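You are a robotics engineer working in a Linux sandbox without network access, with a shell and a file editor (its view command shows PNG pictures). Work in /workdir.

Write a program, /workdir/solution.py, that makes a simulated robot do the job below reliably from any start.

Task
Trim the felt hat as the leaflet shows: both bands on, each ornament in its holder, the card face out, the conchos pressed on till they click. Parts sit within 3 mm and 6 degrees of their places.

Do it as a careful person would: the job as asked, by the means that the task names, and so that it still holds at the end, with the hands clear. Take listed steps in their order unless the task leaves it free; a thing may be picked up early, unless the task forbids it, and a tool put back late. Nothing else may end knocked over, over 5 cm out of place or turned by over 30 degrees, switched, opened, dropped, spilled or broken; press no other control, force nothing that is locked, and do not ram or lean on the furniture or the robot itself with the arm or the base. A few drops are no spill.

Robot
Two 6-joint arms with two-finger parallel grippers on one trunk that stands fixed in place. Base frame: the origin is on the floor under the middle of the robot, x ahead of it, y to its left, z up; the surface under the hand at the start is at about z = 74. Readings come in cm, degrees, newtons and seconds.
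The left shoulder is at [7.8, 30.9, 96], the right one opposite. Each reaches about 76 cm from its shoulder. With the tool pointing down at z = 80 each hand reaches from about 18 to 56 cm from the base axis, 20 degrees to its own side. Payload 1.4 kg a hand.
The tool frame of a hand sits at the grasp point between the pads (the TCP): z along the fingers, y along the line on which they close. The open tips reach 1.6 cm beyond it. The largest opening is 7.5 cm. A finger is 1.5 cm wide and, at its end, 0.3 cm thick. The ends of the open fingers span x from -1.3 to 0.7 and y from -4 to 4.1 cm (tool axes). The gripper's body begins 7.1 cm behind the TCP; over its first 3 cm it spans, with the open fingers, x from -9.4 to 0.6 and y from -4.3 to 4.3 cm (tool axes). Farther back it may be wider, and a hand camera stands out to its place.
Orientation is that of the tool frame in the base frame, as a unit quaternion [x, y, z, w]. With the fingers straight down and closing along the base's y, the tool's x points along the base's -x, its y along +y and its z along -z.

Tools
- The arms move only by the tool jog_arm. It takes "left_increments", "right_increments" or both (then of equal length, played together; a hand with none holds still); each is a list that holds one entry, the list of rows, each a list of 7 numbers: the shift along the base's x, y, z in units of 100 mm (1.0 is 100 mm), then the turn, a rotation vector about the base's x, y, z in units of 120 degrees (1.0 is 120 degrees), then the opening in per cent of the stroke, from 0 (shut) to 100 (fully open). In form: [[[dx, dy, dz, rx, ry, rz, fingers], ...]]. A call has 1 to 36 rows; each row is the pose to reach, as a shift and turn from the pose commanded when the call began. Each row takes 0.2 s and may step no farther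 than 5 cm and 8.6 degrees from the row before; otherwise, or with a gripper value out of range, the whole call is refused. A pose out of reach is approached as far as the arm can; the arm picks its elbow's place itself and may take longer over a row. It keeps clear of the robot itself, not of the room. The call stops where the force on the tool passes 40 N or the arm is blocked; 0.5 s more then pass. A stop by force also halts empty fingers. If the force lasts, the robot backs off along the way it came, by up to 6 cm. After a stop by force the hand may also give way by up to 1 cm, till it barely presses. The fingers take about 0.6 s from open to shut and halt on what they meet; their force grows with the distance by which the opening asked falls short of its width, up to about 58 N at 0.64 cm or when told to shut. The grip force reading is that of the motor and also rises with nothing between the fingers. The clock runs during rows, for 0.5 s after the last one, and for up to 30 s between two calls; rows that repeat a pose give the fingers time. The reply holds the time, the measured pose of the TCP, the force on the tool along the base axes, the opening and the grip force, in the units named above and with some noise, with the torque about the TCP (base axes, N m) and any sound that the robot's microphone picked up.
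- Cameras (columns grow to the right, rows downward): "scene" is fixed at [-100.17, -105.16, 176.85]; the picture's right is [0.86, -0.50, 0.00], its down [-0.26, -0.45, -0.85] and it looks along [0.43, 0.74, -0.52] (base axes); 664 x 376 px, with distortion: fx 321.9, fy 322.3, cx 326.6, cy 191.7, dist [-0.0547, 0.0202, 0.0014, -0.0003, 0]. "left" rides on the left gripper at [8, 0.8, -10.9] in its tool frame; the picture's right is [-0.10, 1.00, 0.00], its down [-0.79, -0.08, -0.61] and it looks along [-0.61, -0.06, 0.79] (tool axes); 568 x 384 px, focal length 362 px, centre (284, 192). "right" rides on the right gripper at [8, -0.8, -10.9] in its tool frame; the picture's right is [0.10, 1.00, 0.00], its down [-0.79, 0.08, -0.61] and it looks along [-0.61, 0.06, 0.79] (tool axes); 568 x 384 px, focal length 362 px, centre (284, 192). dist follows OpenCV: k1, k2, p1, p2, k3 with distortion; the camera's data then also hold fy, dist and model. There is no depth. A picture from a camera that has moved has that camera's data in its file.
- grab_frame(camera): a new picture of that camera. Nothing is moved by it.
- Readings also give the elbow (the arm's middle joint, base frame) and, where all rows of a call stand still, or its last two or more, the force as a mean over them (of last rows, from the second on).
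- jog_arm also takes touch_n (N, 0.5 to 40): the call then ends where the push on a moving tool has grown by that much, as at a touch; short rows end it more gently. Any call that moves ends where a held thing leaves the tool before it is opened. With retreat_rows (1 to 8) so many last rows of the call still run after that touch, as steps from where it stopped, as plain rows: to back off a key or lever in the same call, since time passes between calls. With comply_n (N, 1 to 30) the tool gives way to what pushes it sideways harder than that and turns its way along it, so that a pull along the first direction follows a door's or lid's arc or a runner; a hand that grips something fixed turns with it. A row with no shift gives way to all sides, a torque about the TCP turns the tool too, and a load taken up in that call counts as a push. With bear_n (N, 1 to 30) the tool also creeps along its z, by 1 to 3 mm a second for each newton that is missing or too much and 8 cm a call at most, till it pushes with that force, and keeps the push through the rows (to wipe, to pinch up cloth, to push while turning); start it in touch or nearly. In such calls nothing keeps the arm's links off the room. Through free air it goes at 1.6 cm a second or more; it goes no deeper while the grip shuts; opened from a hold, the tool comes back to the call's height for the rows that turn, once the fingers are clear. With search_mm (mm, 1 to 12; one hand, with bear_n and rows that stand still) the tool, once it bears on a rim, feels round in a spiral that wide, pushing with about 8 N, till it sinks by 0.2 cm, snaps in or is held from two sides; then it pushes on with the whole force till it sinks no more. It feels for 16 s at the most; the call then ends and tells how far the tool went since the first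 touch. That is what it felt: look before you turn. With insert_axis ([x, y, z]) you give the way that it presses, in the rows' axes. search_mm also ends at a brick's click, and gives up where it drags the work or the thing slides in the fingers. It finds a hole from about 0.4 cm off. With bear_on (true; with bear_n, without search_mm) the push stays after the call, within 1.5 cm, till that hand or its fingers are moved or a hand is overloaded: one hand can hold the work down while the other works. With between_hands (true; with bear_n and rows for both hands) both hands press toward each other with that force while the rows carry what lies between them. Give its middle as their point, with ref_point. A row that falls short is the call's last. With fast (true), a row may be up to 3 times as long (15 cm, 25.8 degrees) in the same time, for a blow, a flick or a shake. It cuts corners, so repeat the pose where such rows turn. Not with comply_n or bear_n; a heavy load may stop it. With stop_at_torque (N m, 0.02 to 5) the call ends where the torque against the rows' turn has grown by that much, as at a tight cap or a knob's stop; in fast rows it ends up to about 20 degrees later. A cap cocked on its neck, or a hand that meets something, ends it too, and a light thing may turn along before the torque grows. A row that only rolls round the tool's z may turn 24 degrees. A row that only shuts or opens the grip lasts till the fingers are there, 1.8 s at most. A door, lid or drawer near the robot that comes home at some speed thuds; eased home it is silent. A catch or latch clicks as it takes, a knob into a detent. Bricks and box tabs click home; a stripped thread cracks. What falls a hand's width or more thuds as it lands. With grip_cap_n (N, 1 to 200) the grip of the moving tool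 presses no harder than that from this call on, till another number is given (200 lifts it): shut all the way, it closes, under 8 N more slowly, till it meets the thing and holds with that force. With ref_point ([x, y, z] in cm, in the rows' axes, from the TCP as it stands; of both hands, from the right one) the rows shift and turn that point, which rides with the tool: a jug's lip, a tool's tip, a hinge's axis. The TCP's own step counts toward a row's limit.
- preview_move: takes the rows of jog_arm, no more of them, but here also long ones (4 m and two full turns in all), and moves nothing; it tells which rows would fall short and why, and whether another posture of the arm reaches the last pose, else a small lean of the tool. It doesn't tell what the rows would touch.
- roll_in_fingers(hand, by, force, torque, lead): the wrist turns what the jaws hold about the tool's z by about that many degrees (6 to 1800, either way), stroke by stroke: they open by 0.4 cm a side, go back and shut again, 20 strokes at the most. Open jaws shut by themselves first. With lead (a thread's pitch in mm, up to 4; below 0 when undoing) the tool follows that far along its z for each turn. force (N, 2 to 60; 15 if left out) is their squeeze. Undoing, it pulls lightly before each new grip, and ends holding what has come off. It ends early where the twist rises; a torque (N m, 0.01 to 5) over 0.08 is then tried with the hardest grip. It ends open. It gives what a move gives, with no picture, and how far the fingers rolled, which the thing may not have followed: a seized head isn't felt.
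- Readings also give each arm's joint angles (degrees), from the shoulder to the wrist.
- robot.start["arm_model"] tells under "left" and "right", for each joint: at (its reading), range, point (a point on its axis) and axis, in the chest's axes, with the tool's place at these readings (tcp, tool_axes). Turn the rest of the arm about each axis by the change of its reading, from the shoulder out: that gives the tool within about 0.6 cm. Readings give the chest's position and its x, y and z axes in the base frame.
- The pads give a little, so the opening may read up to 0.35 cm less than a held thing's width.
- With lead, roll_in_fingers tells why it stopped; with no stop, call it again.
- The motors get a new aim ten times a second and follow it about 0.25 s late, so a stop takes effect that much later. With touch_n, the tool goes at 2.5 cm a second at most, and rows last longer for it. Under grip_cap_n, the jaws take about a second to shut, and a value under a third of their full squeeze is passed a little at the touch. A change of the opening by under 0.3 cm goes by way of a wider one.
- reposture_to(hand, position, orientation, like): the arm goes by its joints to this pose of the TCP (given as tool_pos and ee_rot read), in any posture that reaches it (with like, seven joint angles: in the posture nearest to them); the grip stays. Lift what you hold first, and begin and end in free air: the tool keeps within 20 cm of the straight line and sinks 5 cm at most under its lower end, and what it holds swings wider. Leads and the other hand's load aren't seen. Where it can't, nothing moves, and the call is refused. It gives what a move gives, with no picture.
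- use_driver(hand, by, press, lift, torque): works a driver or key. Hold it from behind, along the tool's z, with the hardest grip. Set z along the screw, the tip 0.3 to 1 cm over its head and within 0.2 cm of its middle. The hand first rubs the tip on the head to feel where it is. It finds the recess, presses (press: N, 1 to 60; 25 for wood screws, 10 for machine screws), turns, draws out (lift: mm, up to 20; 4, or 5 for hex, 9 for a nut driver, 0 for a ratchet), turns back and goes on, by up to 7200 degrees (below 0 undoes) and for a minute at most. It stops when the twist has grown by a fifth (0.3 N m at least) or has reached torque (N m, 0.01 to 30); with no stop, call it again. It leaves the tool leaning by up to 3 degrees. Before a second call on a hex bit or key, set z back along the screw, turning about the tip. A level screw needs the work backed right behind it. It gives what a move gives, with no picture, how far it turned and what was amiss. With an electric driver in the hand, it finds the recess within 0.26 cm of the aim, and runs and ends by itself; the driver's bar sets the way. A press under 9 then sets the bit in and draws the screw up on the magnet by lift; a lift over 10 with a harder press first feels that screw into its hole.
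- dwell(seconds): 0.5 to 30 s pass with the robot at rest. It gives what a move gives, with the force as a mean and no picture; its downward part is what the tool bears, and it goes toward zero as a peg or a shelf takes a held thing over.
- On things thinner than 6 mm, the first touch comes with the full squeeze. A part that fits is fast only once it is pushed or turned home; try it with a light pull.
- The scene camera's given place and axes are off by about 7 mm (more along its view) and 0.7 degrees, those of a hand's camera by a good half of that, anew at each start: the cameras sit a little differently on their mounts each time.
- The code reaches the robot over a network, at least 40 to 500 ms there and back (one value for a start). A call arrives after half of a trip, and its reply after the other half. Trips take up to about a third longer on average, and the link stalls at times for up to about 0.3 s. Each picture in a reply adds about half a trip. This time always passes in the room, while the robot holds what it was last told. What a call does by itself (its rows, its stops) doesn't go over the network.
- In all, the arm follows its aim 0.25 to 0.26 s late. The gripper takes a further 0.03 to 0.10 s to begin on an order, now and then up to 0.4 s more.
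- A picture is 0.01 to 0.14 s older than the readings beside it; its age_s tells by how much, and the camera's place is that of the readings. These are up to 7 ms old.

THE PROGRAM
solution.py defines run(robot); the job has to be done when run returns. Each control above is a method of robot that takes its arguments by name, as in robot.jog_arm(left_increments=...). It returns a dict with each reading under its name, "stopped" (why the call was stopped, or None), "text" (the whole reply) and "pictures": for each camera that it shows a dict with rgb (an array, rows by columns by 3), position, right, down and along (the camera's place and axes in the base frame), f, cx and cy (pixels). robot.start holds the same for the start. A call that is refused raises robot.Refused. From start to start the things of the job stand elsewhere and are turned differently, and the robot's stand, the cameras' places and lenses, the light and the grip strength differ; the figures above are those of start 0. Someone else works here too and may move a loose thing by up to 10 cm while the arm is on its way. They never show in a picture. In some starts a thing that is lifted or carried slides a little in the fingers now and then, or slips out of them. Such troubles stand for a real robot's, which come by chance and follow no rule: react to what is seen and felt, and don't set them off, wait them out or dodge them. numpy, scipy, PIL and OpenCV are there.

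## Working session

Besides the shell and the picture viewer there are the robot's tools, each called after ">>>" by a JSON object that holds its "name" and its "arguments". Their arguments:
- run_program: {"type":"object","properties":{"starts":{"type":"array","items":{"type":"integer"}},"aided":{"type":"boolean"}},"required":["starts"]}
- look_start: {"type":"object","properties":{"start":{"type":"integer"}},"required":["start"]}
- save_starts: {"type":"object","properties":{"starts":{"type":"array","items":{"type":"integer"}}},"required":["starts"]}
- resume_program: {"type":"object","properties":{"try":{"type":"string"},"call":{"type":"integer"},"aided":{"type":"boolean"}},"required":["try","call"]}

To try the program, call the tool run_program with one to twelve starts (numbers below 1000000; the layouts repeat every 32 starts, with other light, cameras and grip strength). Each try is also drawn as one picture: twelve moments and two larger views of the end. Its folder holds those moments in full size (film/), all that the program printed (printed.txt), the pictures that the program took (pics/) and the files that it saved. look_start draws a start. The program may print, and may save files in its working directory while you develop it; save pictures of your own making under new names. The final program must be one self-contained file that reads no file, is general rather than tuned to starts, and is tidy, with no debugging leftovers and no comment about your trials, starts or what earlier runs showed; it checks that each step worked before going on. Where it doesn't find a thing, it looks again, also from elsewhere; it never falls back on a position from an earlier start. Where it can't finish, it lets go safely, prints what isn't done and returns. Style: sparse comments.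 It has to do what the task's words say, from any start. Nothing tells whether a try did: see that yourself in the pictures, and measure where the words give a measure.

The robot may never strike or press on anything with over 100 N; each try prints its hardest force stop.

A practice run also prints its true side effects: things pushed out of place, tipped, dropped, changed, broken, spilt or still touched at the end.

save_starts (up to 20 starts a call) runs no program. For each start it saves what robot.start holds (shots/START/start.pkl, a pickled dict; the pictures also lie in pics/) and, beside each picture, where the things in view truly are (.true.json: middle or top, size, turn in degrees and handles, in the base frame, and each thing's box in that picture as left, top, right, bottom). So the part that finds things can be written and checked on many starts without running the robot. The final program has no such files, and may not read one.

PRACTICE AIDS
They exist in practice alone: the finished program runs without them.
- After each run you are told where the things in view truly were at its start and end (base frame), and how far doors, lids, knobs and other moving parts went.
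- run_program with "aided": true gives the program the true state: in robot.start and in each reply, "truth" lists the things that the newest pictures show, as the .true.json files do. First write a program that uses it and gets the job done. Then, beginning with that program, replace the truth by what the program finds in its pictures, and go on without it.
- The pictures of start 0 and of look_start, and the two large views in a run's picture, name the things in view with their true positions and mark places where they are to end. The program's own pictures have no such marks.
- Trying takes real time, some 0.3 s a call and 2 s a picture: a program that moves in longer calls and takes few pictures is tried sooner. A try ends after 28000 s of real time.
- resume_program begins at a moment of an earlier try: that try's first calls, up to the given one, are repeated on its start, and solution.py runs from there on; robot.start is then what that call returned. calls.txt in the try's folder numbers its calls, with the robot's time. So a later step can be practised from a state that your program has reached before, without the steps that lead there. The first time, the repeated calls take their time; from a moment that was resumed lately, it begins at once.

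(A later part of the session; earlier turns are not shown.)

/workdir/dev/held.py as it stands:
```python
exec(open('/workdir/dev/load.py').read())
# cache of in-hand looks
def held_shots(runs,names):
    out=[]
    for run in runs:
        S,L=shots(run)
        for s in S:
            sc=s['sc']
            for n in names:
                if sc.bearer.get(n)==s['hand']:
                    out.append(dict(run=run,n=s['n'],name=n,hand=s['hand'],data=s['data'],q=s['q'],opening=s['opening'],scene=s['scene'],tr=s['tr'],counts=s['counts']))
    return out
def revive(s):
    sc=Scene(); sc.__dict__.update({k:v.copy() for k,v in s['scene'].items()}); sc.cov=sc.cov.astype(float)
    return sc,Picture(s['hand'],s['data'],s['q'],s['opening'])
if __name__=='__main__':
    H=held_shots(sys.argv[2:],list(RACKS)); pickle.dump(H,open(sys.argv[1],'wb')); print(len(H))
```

View /workdir/tmp/a.png

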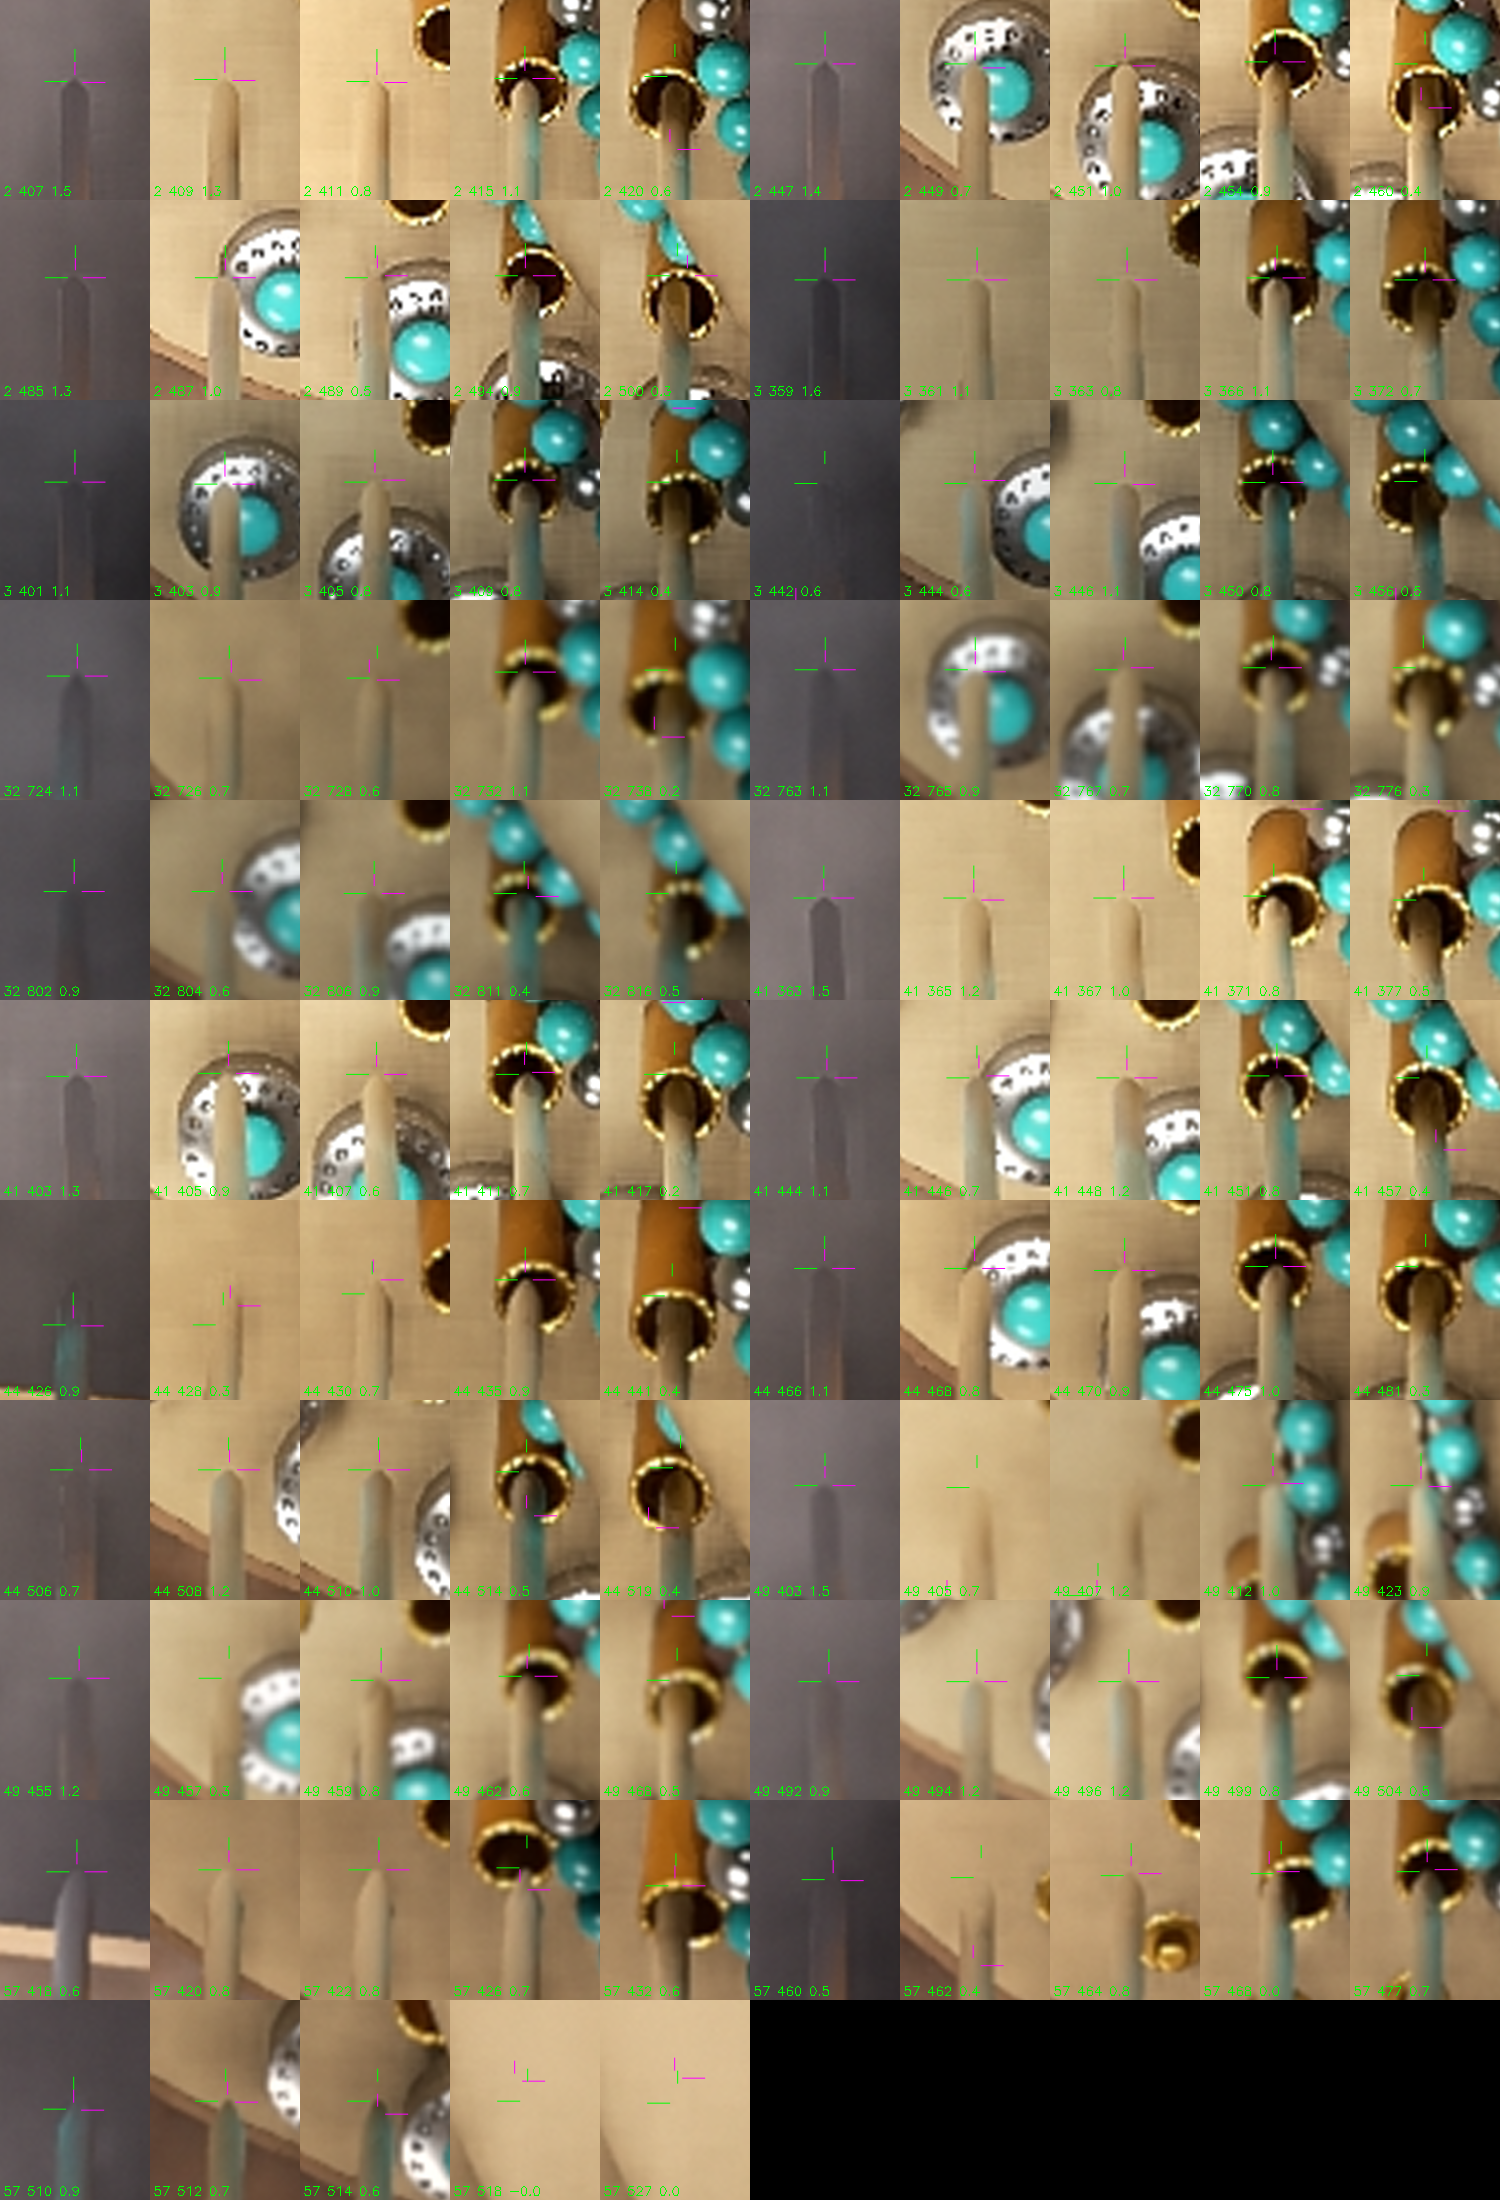

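```bash
cd /workdir; export OMP_NUM_THREADS=1; timeout 300 python3 tmp/t2.py flower,red,teal,pheasant a tmp/held28.pkl | awk '{printf "%s %s %s %s %s; ", $1,$2,$4,$6,$8}'
```

```text
('028_start2', 'flower') 3.3 82.8 26; ('028_start2', 'red') 3.1 26.4 22; ('028_start2', 'teal') 2.7 11.8 12; ('028_start2', 'pheasant') 2.8 19.7 18; ('028_start3', 'flower') 3.1 53.7 21; ('028_start3', 'red') 3.3 35.1 28; ('028_start3', 'teal') 3.1 28.5 24; ('028_start3', 'pheasant') 2.9 26.2 23; ('028_start32', 'flower') 3.5 104.1 32; ('028_start32', 'red') 3.6 46.0 34; ('028_start32', 'teal') 3.7 13.3 34; ('028_start32', 'pheasant') 3.4 10.9 30; ('028_start41', 'flower') 3.1 54.0 21; ('028_start41', 'red') 3.1 26.3 22; ('028_start41', 'teal') 3.1 28.6 24; ('028_start41', 'pheasant') 2.8 19.5 18; ('028_start44', 'flower') 3.4 82.3 25; ('028_start44', 'red') 3.2 30.1 24; ('028_start44', 'teal') 2.8 16.7 15; ('028_start44', 'pheasant') 2.8 18.3 17; ('028_start49', 'flower') 3.1 52.4 20; ('028_start49', 'red') 3.1 25.9 22; ('028_start49', 'teal') 2.9 20.5 19; ('028_start49', 'pheasant') 2.8 18.7 17; 
```

View /workdir/tmp/a.png

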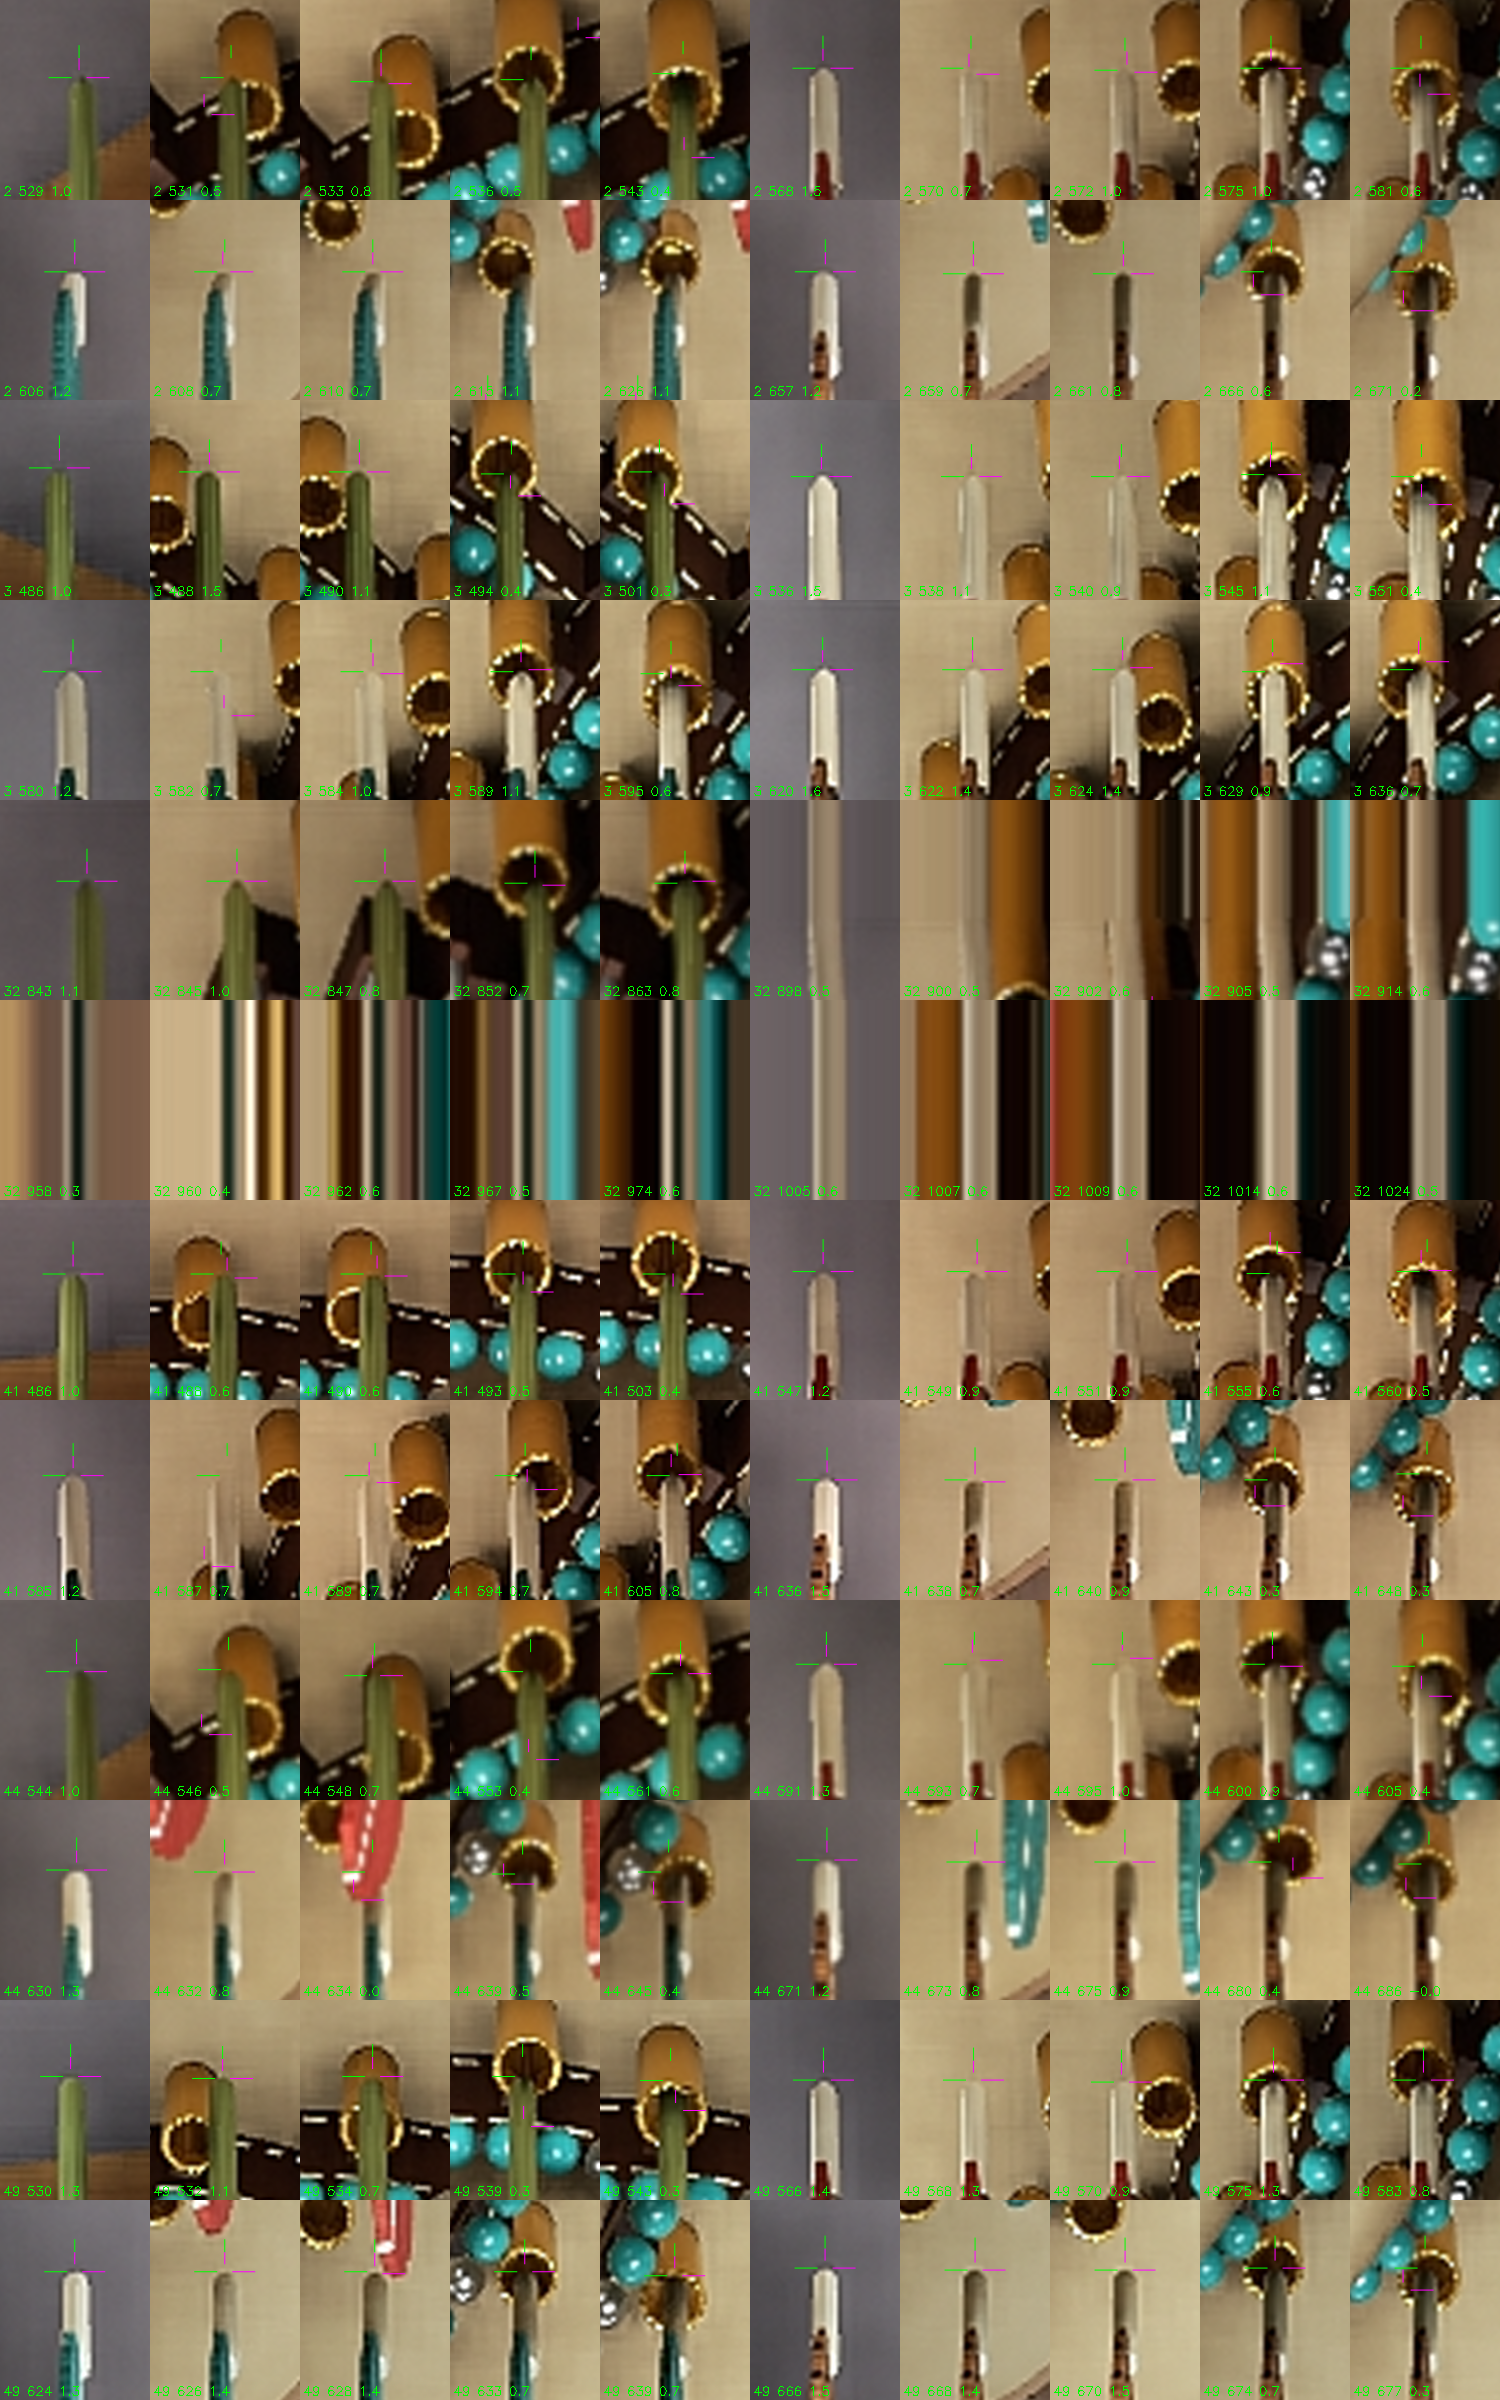

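```bash
cd /workdir; for n in flower red teal pheasant; do for s in 2 3 41 44 49; do grep -h "\] \(peck\|in\|release\) $n" runs/028_start$s/trace.txt | sed -e "s/^\[[0-9]* [0-9]*s\]/$s/" | tr -s ' ' | cut -c1-120; done; done
```

```text
2 peck flower (0 0) [ 0.16 0.1 1.77 0.07 -0.29 -0.13] | [-3.65 -8.97 7.5 ] -5.00 1 76.50
2 in flower [-0.1 0.17 1.72 -0.03 -0. 0.26] | [-3.65 -8.97 7.5 ] -5.00 1 76.50
2 release flower [ 0.07 0.06 0.36 -0.76 0.3 0.47] | [-3.55 -8.98 6.1 ] -5.00 1 75.10
3 peck flower (0 0) [0.31 0.35 2.78 1.17 0.11 0.32] | [-3.24 -8.69 8.4 ] -5.00 2 77.40
3 peck flower (0 0) [-0.03 -0.02 1.91 0.1 1.06 -0.1 ] | [-3.55 -8.98 7.5 ] -6.00 2 76.40
3 in flower [-0.01 -0.01 1.89 0.18 1.1 -0.03] | [-3.55 -8.98 7.5 ] -6.00 2 76.40
3 release flower [-0.01 -0.01 0.35 -0.11 1.23 -0.16] | [-3.56 -9.08 5.9 ] -6.00 2 74.90
41 peck flower (0 0) [ 0.33 0.26 2.26 0.68 -0.14 0.26] | [-3.29 -8.74 7.9 ] -4.00 2 76.90
41 peck flower (0 0) [0.24 0.1 2.4 0.44 0.14 0.13] | [-3.39 -8.83 8.2 ] -4.00 2 77.20
41 peck flower (0.15 0) [ 0.13 -0.03 1.91 -0.39 0.93 -0.04] | [-3.51 -9.03 7.7 ] -5.00 1 76.60
41 in flower [ 0.14 -0.07 2.01 -0.46 0.88 0.01] | [-3.51 -9.03 7.7 ] -5.00 1 76.60
41 release flower [ 0.01 -0.15 0.18 -0.56 1.06 -0.42] | [-3.71 -9.01 5.8 ] -5.00 2 74.80
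44 peck flower (0 0) [ 0.36 0.28 2.71 0.76 -0.79 -0.23] | [-3.25 -8.89 8.3 ] -5.00 2 77.30
44 peck flower (0 0) [ 0.09 -0.01 1.99 0.05 0.14 -0.43] | [-3.56 -9.08 7.5 ] -5.00 1 76.50
44 in flower [ 0.04 0.02 1.97 0.07 0.23 -0.33] | [-3.56 -9.08 7.5 ] -5.00 1 76.50
44 release flower [-0.08 -0.15 0.27 -0.45 0.87 -0.09] | [-3.65 -8.97 5.8 ] -5.00 1 74.80
49 peck flower (0 0) [-0.04 -0.2 1.51 -0.73 0.78 -0.07] | [-3.55 -9.01 6.9 ] -4.00 1 75.90
49 in flower [-0.09 -0.25 1.47 -0.83 0.91 -0.1 ] | [-3.55 -9.01 6.9 ] -3.00 1 75.90
49 release flower [-0.07 -0.14 0.34 -1.4 1.28 -0.31] | [-3.55 -8.91 5.8 ] -4.00 1 74.80
2 peck red (0 0) [ 0.05 0.05 1.8 -1.12 -0.43 -0.26] | [-6.48 -7.62 8.4 ] -9.00 1 76.30
2 in red [ 0.05 -0.03 1.79 -1.24 -0.43 -0.26] | [-6.48 -7.62 8.4 ] -9.00 1 76.30
2 release red [-0. 0.01 0.27 -1.62 0.49 0.36] | [-6.48 -7.52 6.9 ] -8.00 1 74.80
3 peck red (0 0) [ 0.12 -0.01 2.07 -0.92 -0.52 -0.04] | [-6.49 -7.72 8.8 ] -9.00 0 76.70
3 in red [-0.06 -0.09 1.92 -1.07 -0.15 -0.09] | [-6.48 -7.62 8.5 ] -9.00 0 76.40
3 release red [-0.09 -0.05 0.13 -1.71 0.82 -0.26] | [-6.48 -7.52 6.9 ] -9.00 1 74.80
41 peck red (0 0) [ 0.03 0.01 1.69 -1.22 0.06 0. ] | [-6.52 -7.61 8.4 ] -9.00 1 76.30
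41 in red [ 0.01 0. 1.71 -1.25 0.08 -0.01] | [-6.52 -7.61 8.4 ] -9.00 1 76.30
41 release red [-0.01 -0.04 0.17 -1.49 0.27 -0.09] | [-6.52 -7.61 6.9 ] -9.00 1 74.80
44 peck red (0 0) [-0.15 -0.2 2.04 -1.22 -0.12 0.19] | [-6.68 -7.61 8.7 ] -8.00 0 76.60
44 in red [-0.17 -0.16 2.05 -1.16 -0.11 0.23] | [-6.69 -7.71 8.7 ] -8.00 0 76.60
44 release red [ 0. -0.1 0.33 -1.41 -0.08 0.04] | [-6.48 -7.52 6.9 ] -8.00 1 74.80
49 peck red (0 0) [ 0.19 0.15 2.64 -0.37 -0.63 -0.6 ] | [-6.18 -7.56 9.3 ] -9.00 0 77.20
49 peck red (0 0) [ 0.14 0.24 2.67 -0.64 -0.18 -0.18] | [-6.28 -7.46 9.3 ] -9.00 0 77.20
49 peck red (0.15 0) [-0.08 -0.07 1.73 -1.76 0.62 0.21] | [-6.38 -7.56 8.3 ] -8.00 2 76.20
49 in red [-0.13 -0.06 1.72 -1.75 0.69 0.21] | [-6.38 -7.56 8.3 ] -8.00 2 76.20
49 release red [-0.01 -0.02 0.3 -1.4 0.18 0.45] | [-6.38 -7.56 6.9 ] -8.00 1 74.80
2 peck teal (0 0) [ 0.21 0.3 2.33 -0.12 0.43 -0.21] | [-8.67 -5.3 9.9 ] -13.00 1 77.20
2 peck teal (0 0) [ 0.03 -0.06 1.78 -1.29 1.01 -0.13] | [-8.88 -5.49 9.2 ] -13.00 2 76.50
2 in teal [-0.02 -0.04 1.76 -1.31 1.07 -0.12] | [-8.88 -5.49 9.2 ] -13.00 2 76.50
2 release teal [ 0.1 -0.11 0.25 -1.03 0.8 -0.26] | [-8.88 -5.49 7.7 ] -13.00 1 75.00
3 peck teal (0 0) [-0.03 -0.02 1.68 -1.17 0.34 -0.1 ] | [-9.08 -5.48 9.1 ] -13.00 0 76.50
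3 in teal [-0.01 -0.11 1.66 -1.24 0.38 -0.13] | [-9.08 -5.48 9.1 ] -13.00 0 76.40
3 release teal [ 0.01 -0.06 0.11 -1.83 1.04 -0.18] | [-8.97 -5.39 7.6 ] -13.00 1 74.90
41 peck teal (0 0) [-0.22 -0.17 2.38 -0.84 0.15 0.25] | [-9.28 -5.52 9.9 ] -13.00 1 77.20
41 peck teal (0 0) [-0.03 -0.04 1.53 -1.64 0.57 -0.04] | [-8.96 -5.34 9. ] -13.00 1 76.30
41 in teal [-0.05 -0.02 1.55 -1.53 0.66 -0.08] | [-8.96 -5.34 9. ] -13.00 1 76.30
41 release teal [-0.01 -0.1 0.03 -1.78 1.01 -0.52] | [-8.86 -5.34 7.5 ] -14.00 2 74.80
44 peck teal (0 0) [ 0.05 0.07 1.89 -0.94 0.36 0.01] | [-9.07 -5.28 9.4 ] -13.00 1 76.80
44 in teal [-0. 0.14 1.89 -0.82 0.46 0.05] | [-9.07 -5.28 9.4 ] -13.00 1 76.80
44 release teal [ 0. 0.03 0.22 -1.45 0.59 -0.1 ] | [-8.87 -5.29 7.8 ] -13.00 2 75.10
49 peck teal (0 0) [-0.03 -0.04 1.52 -1.47 0.77 0.01] | [-8.81 -5.5 8.6 ] -13.00 2 75.90
49 in teal [ 0.06 -0.08 1.52 -1.52 0.65 0.08] | [-8.81 -5.5 8.6 ] -13.00 2 75.90
49 release teal [ 0.1 0.03 0.37 -1.6 0.73 -0.03] | [-8.71 -5.4 7.5 ] -13.00 2 74.80
2 peck pheasant (0 0) [ 0.04 0.05 1.82 -1.08 0.81 0.14] | [-10.43 -2.61 9.7 ] -18.00 1 76.40
2 in pheasant [ 0.01 0.02 1.78 -1.16 0.87 0.12] | [-10.43 -2.61 9.6 ] -18.00 1 76.30
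2 release pheasant [-0.04 -0.06 0.22 -1.41 0.89 0.12] | [-10.53 -2.6 8.1 ] -18.00 2 74.80
3 peck pheasant (0 0) [ 0.08 0.06 1.98 -0.97 -0.38 0.05] | [-10.62 -2.4 10.1 ] -18.00 1 76.80
3 in pheasant [ 0. 0.26 1.97 -0.71 -0.27 0.15] | [-10.62 -2.5 10. ] -18.00 1 76.70
3 release pheasant [ 0.04 0.06 0.26 -2. 0.26 -0.34] | [-10.52 -2.5 8.3 ] -19.00 1 75.00
41 peck pheasant (0 0) [ 0.11 -0.07 1.81 -1.28 0.62 -0. ] | [-10.48 -2.62 9.7 ] -18.00 1 76.40
41 in pheasant [ 0. -0.03 1.8 -1.23 0.78 -0.09] | [-10.48 -2.62 9.7 ] -18.00 1 76.30
41 release pheasant [-0.04 -0.01 0.37 -1.51 0.97 -0.19] | [-10.48 -2.62 8.2 ] -18.00 2 74.90
44 peck pheasant (0 0) [ 0.08 -0.04 1.89 -0.88 0.31 -0.06] | [-10.43 -2.71 9.6 ] -18.00 1 76.20
44 in pheasant [ 0.09 -0.07 1.87 -0.91 0.32 -0.13] | [-10.43 -2.71 9.5 ] -18.00 1 76.20
44 release pheasant [ 0.07 -0.13 0.35 -1.38 0.67 -0.21] | [-10.33 -2.71 8.1 ] -18.00 2 74.80
49 peck pheasant (0 0) [ 0.03 0.12 2.09 -0.88 0.85 -0.04] | [-10.57 -2.43 9.9 ] -18.00 1 76.70
49 in pheasant [ 0.06 0.06 2.05 -1. 0.85 0.03] | [-10.57 -2.53 9.8 ] -18.00 1 76.50
49 release pheasant [-0.03 -0.01 0.21 -1.39 1.01 0.08] | [-10.53 -2.62 8.1 ] -17.00 1 74.80
```

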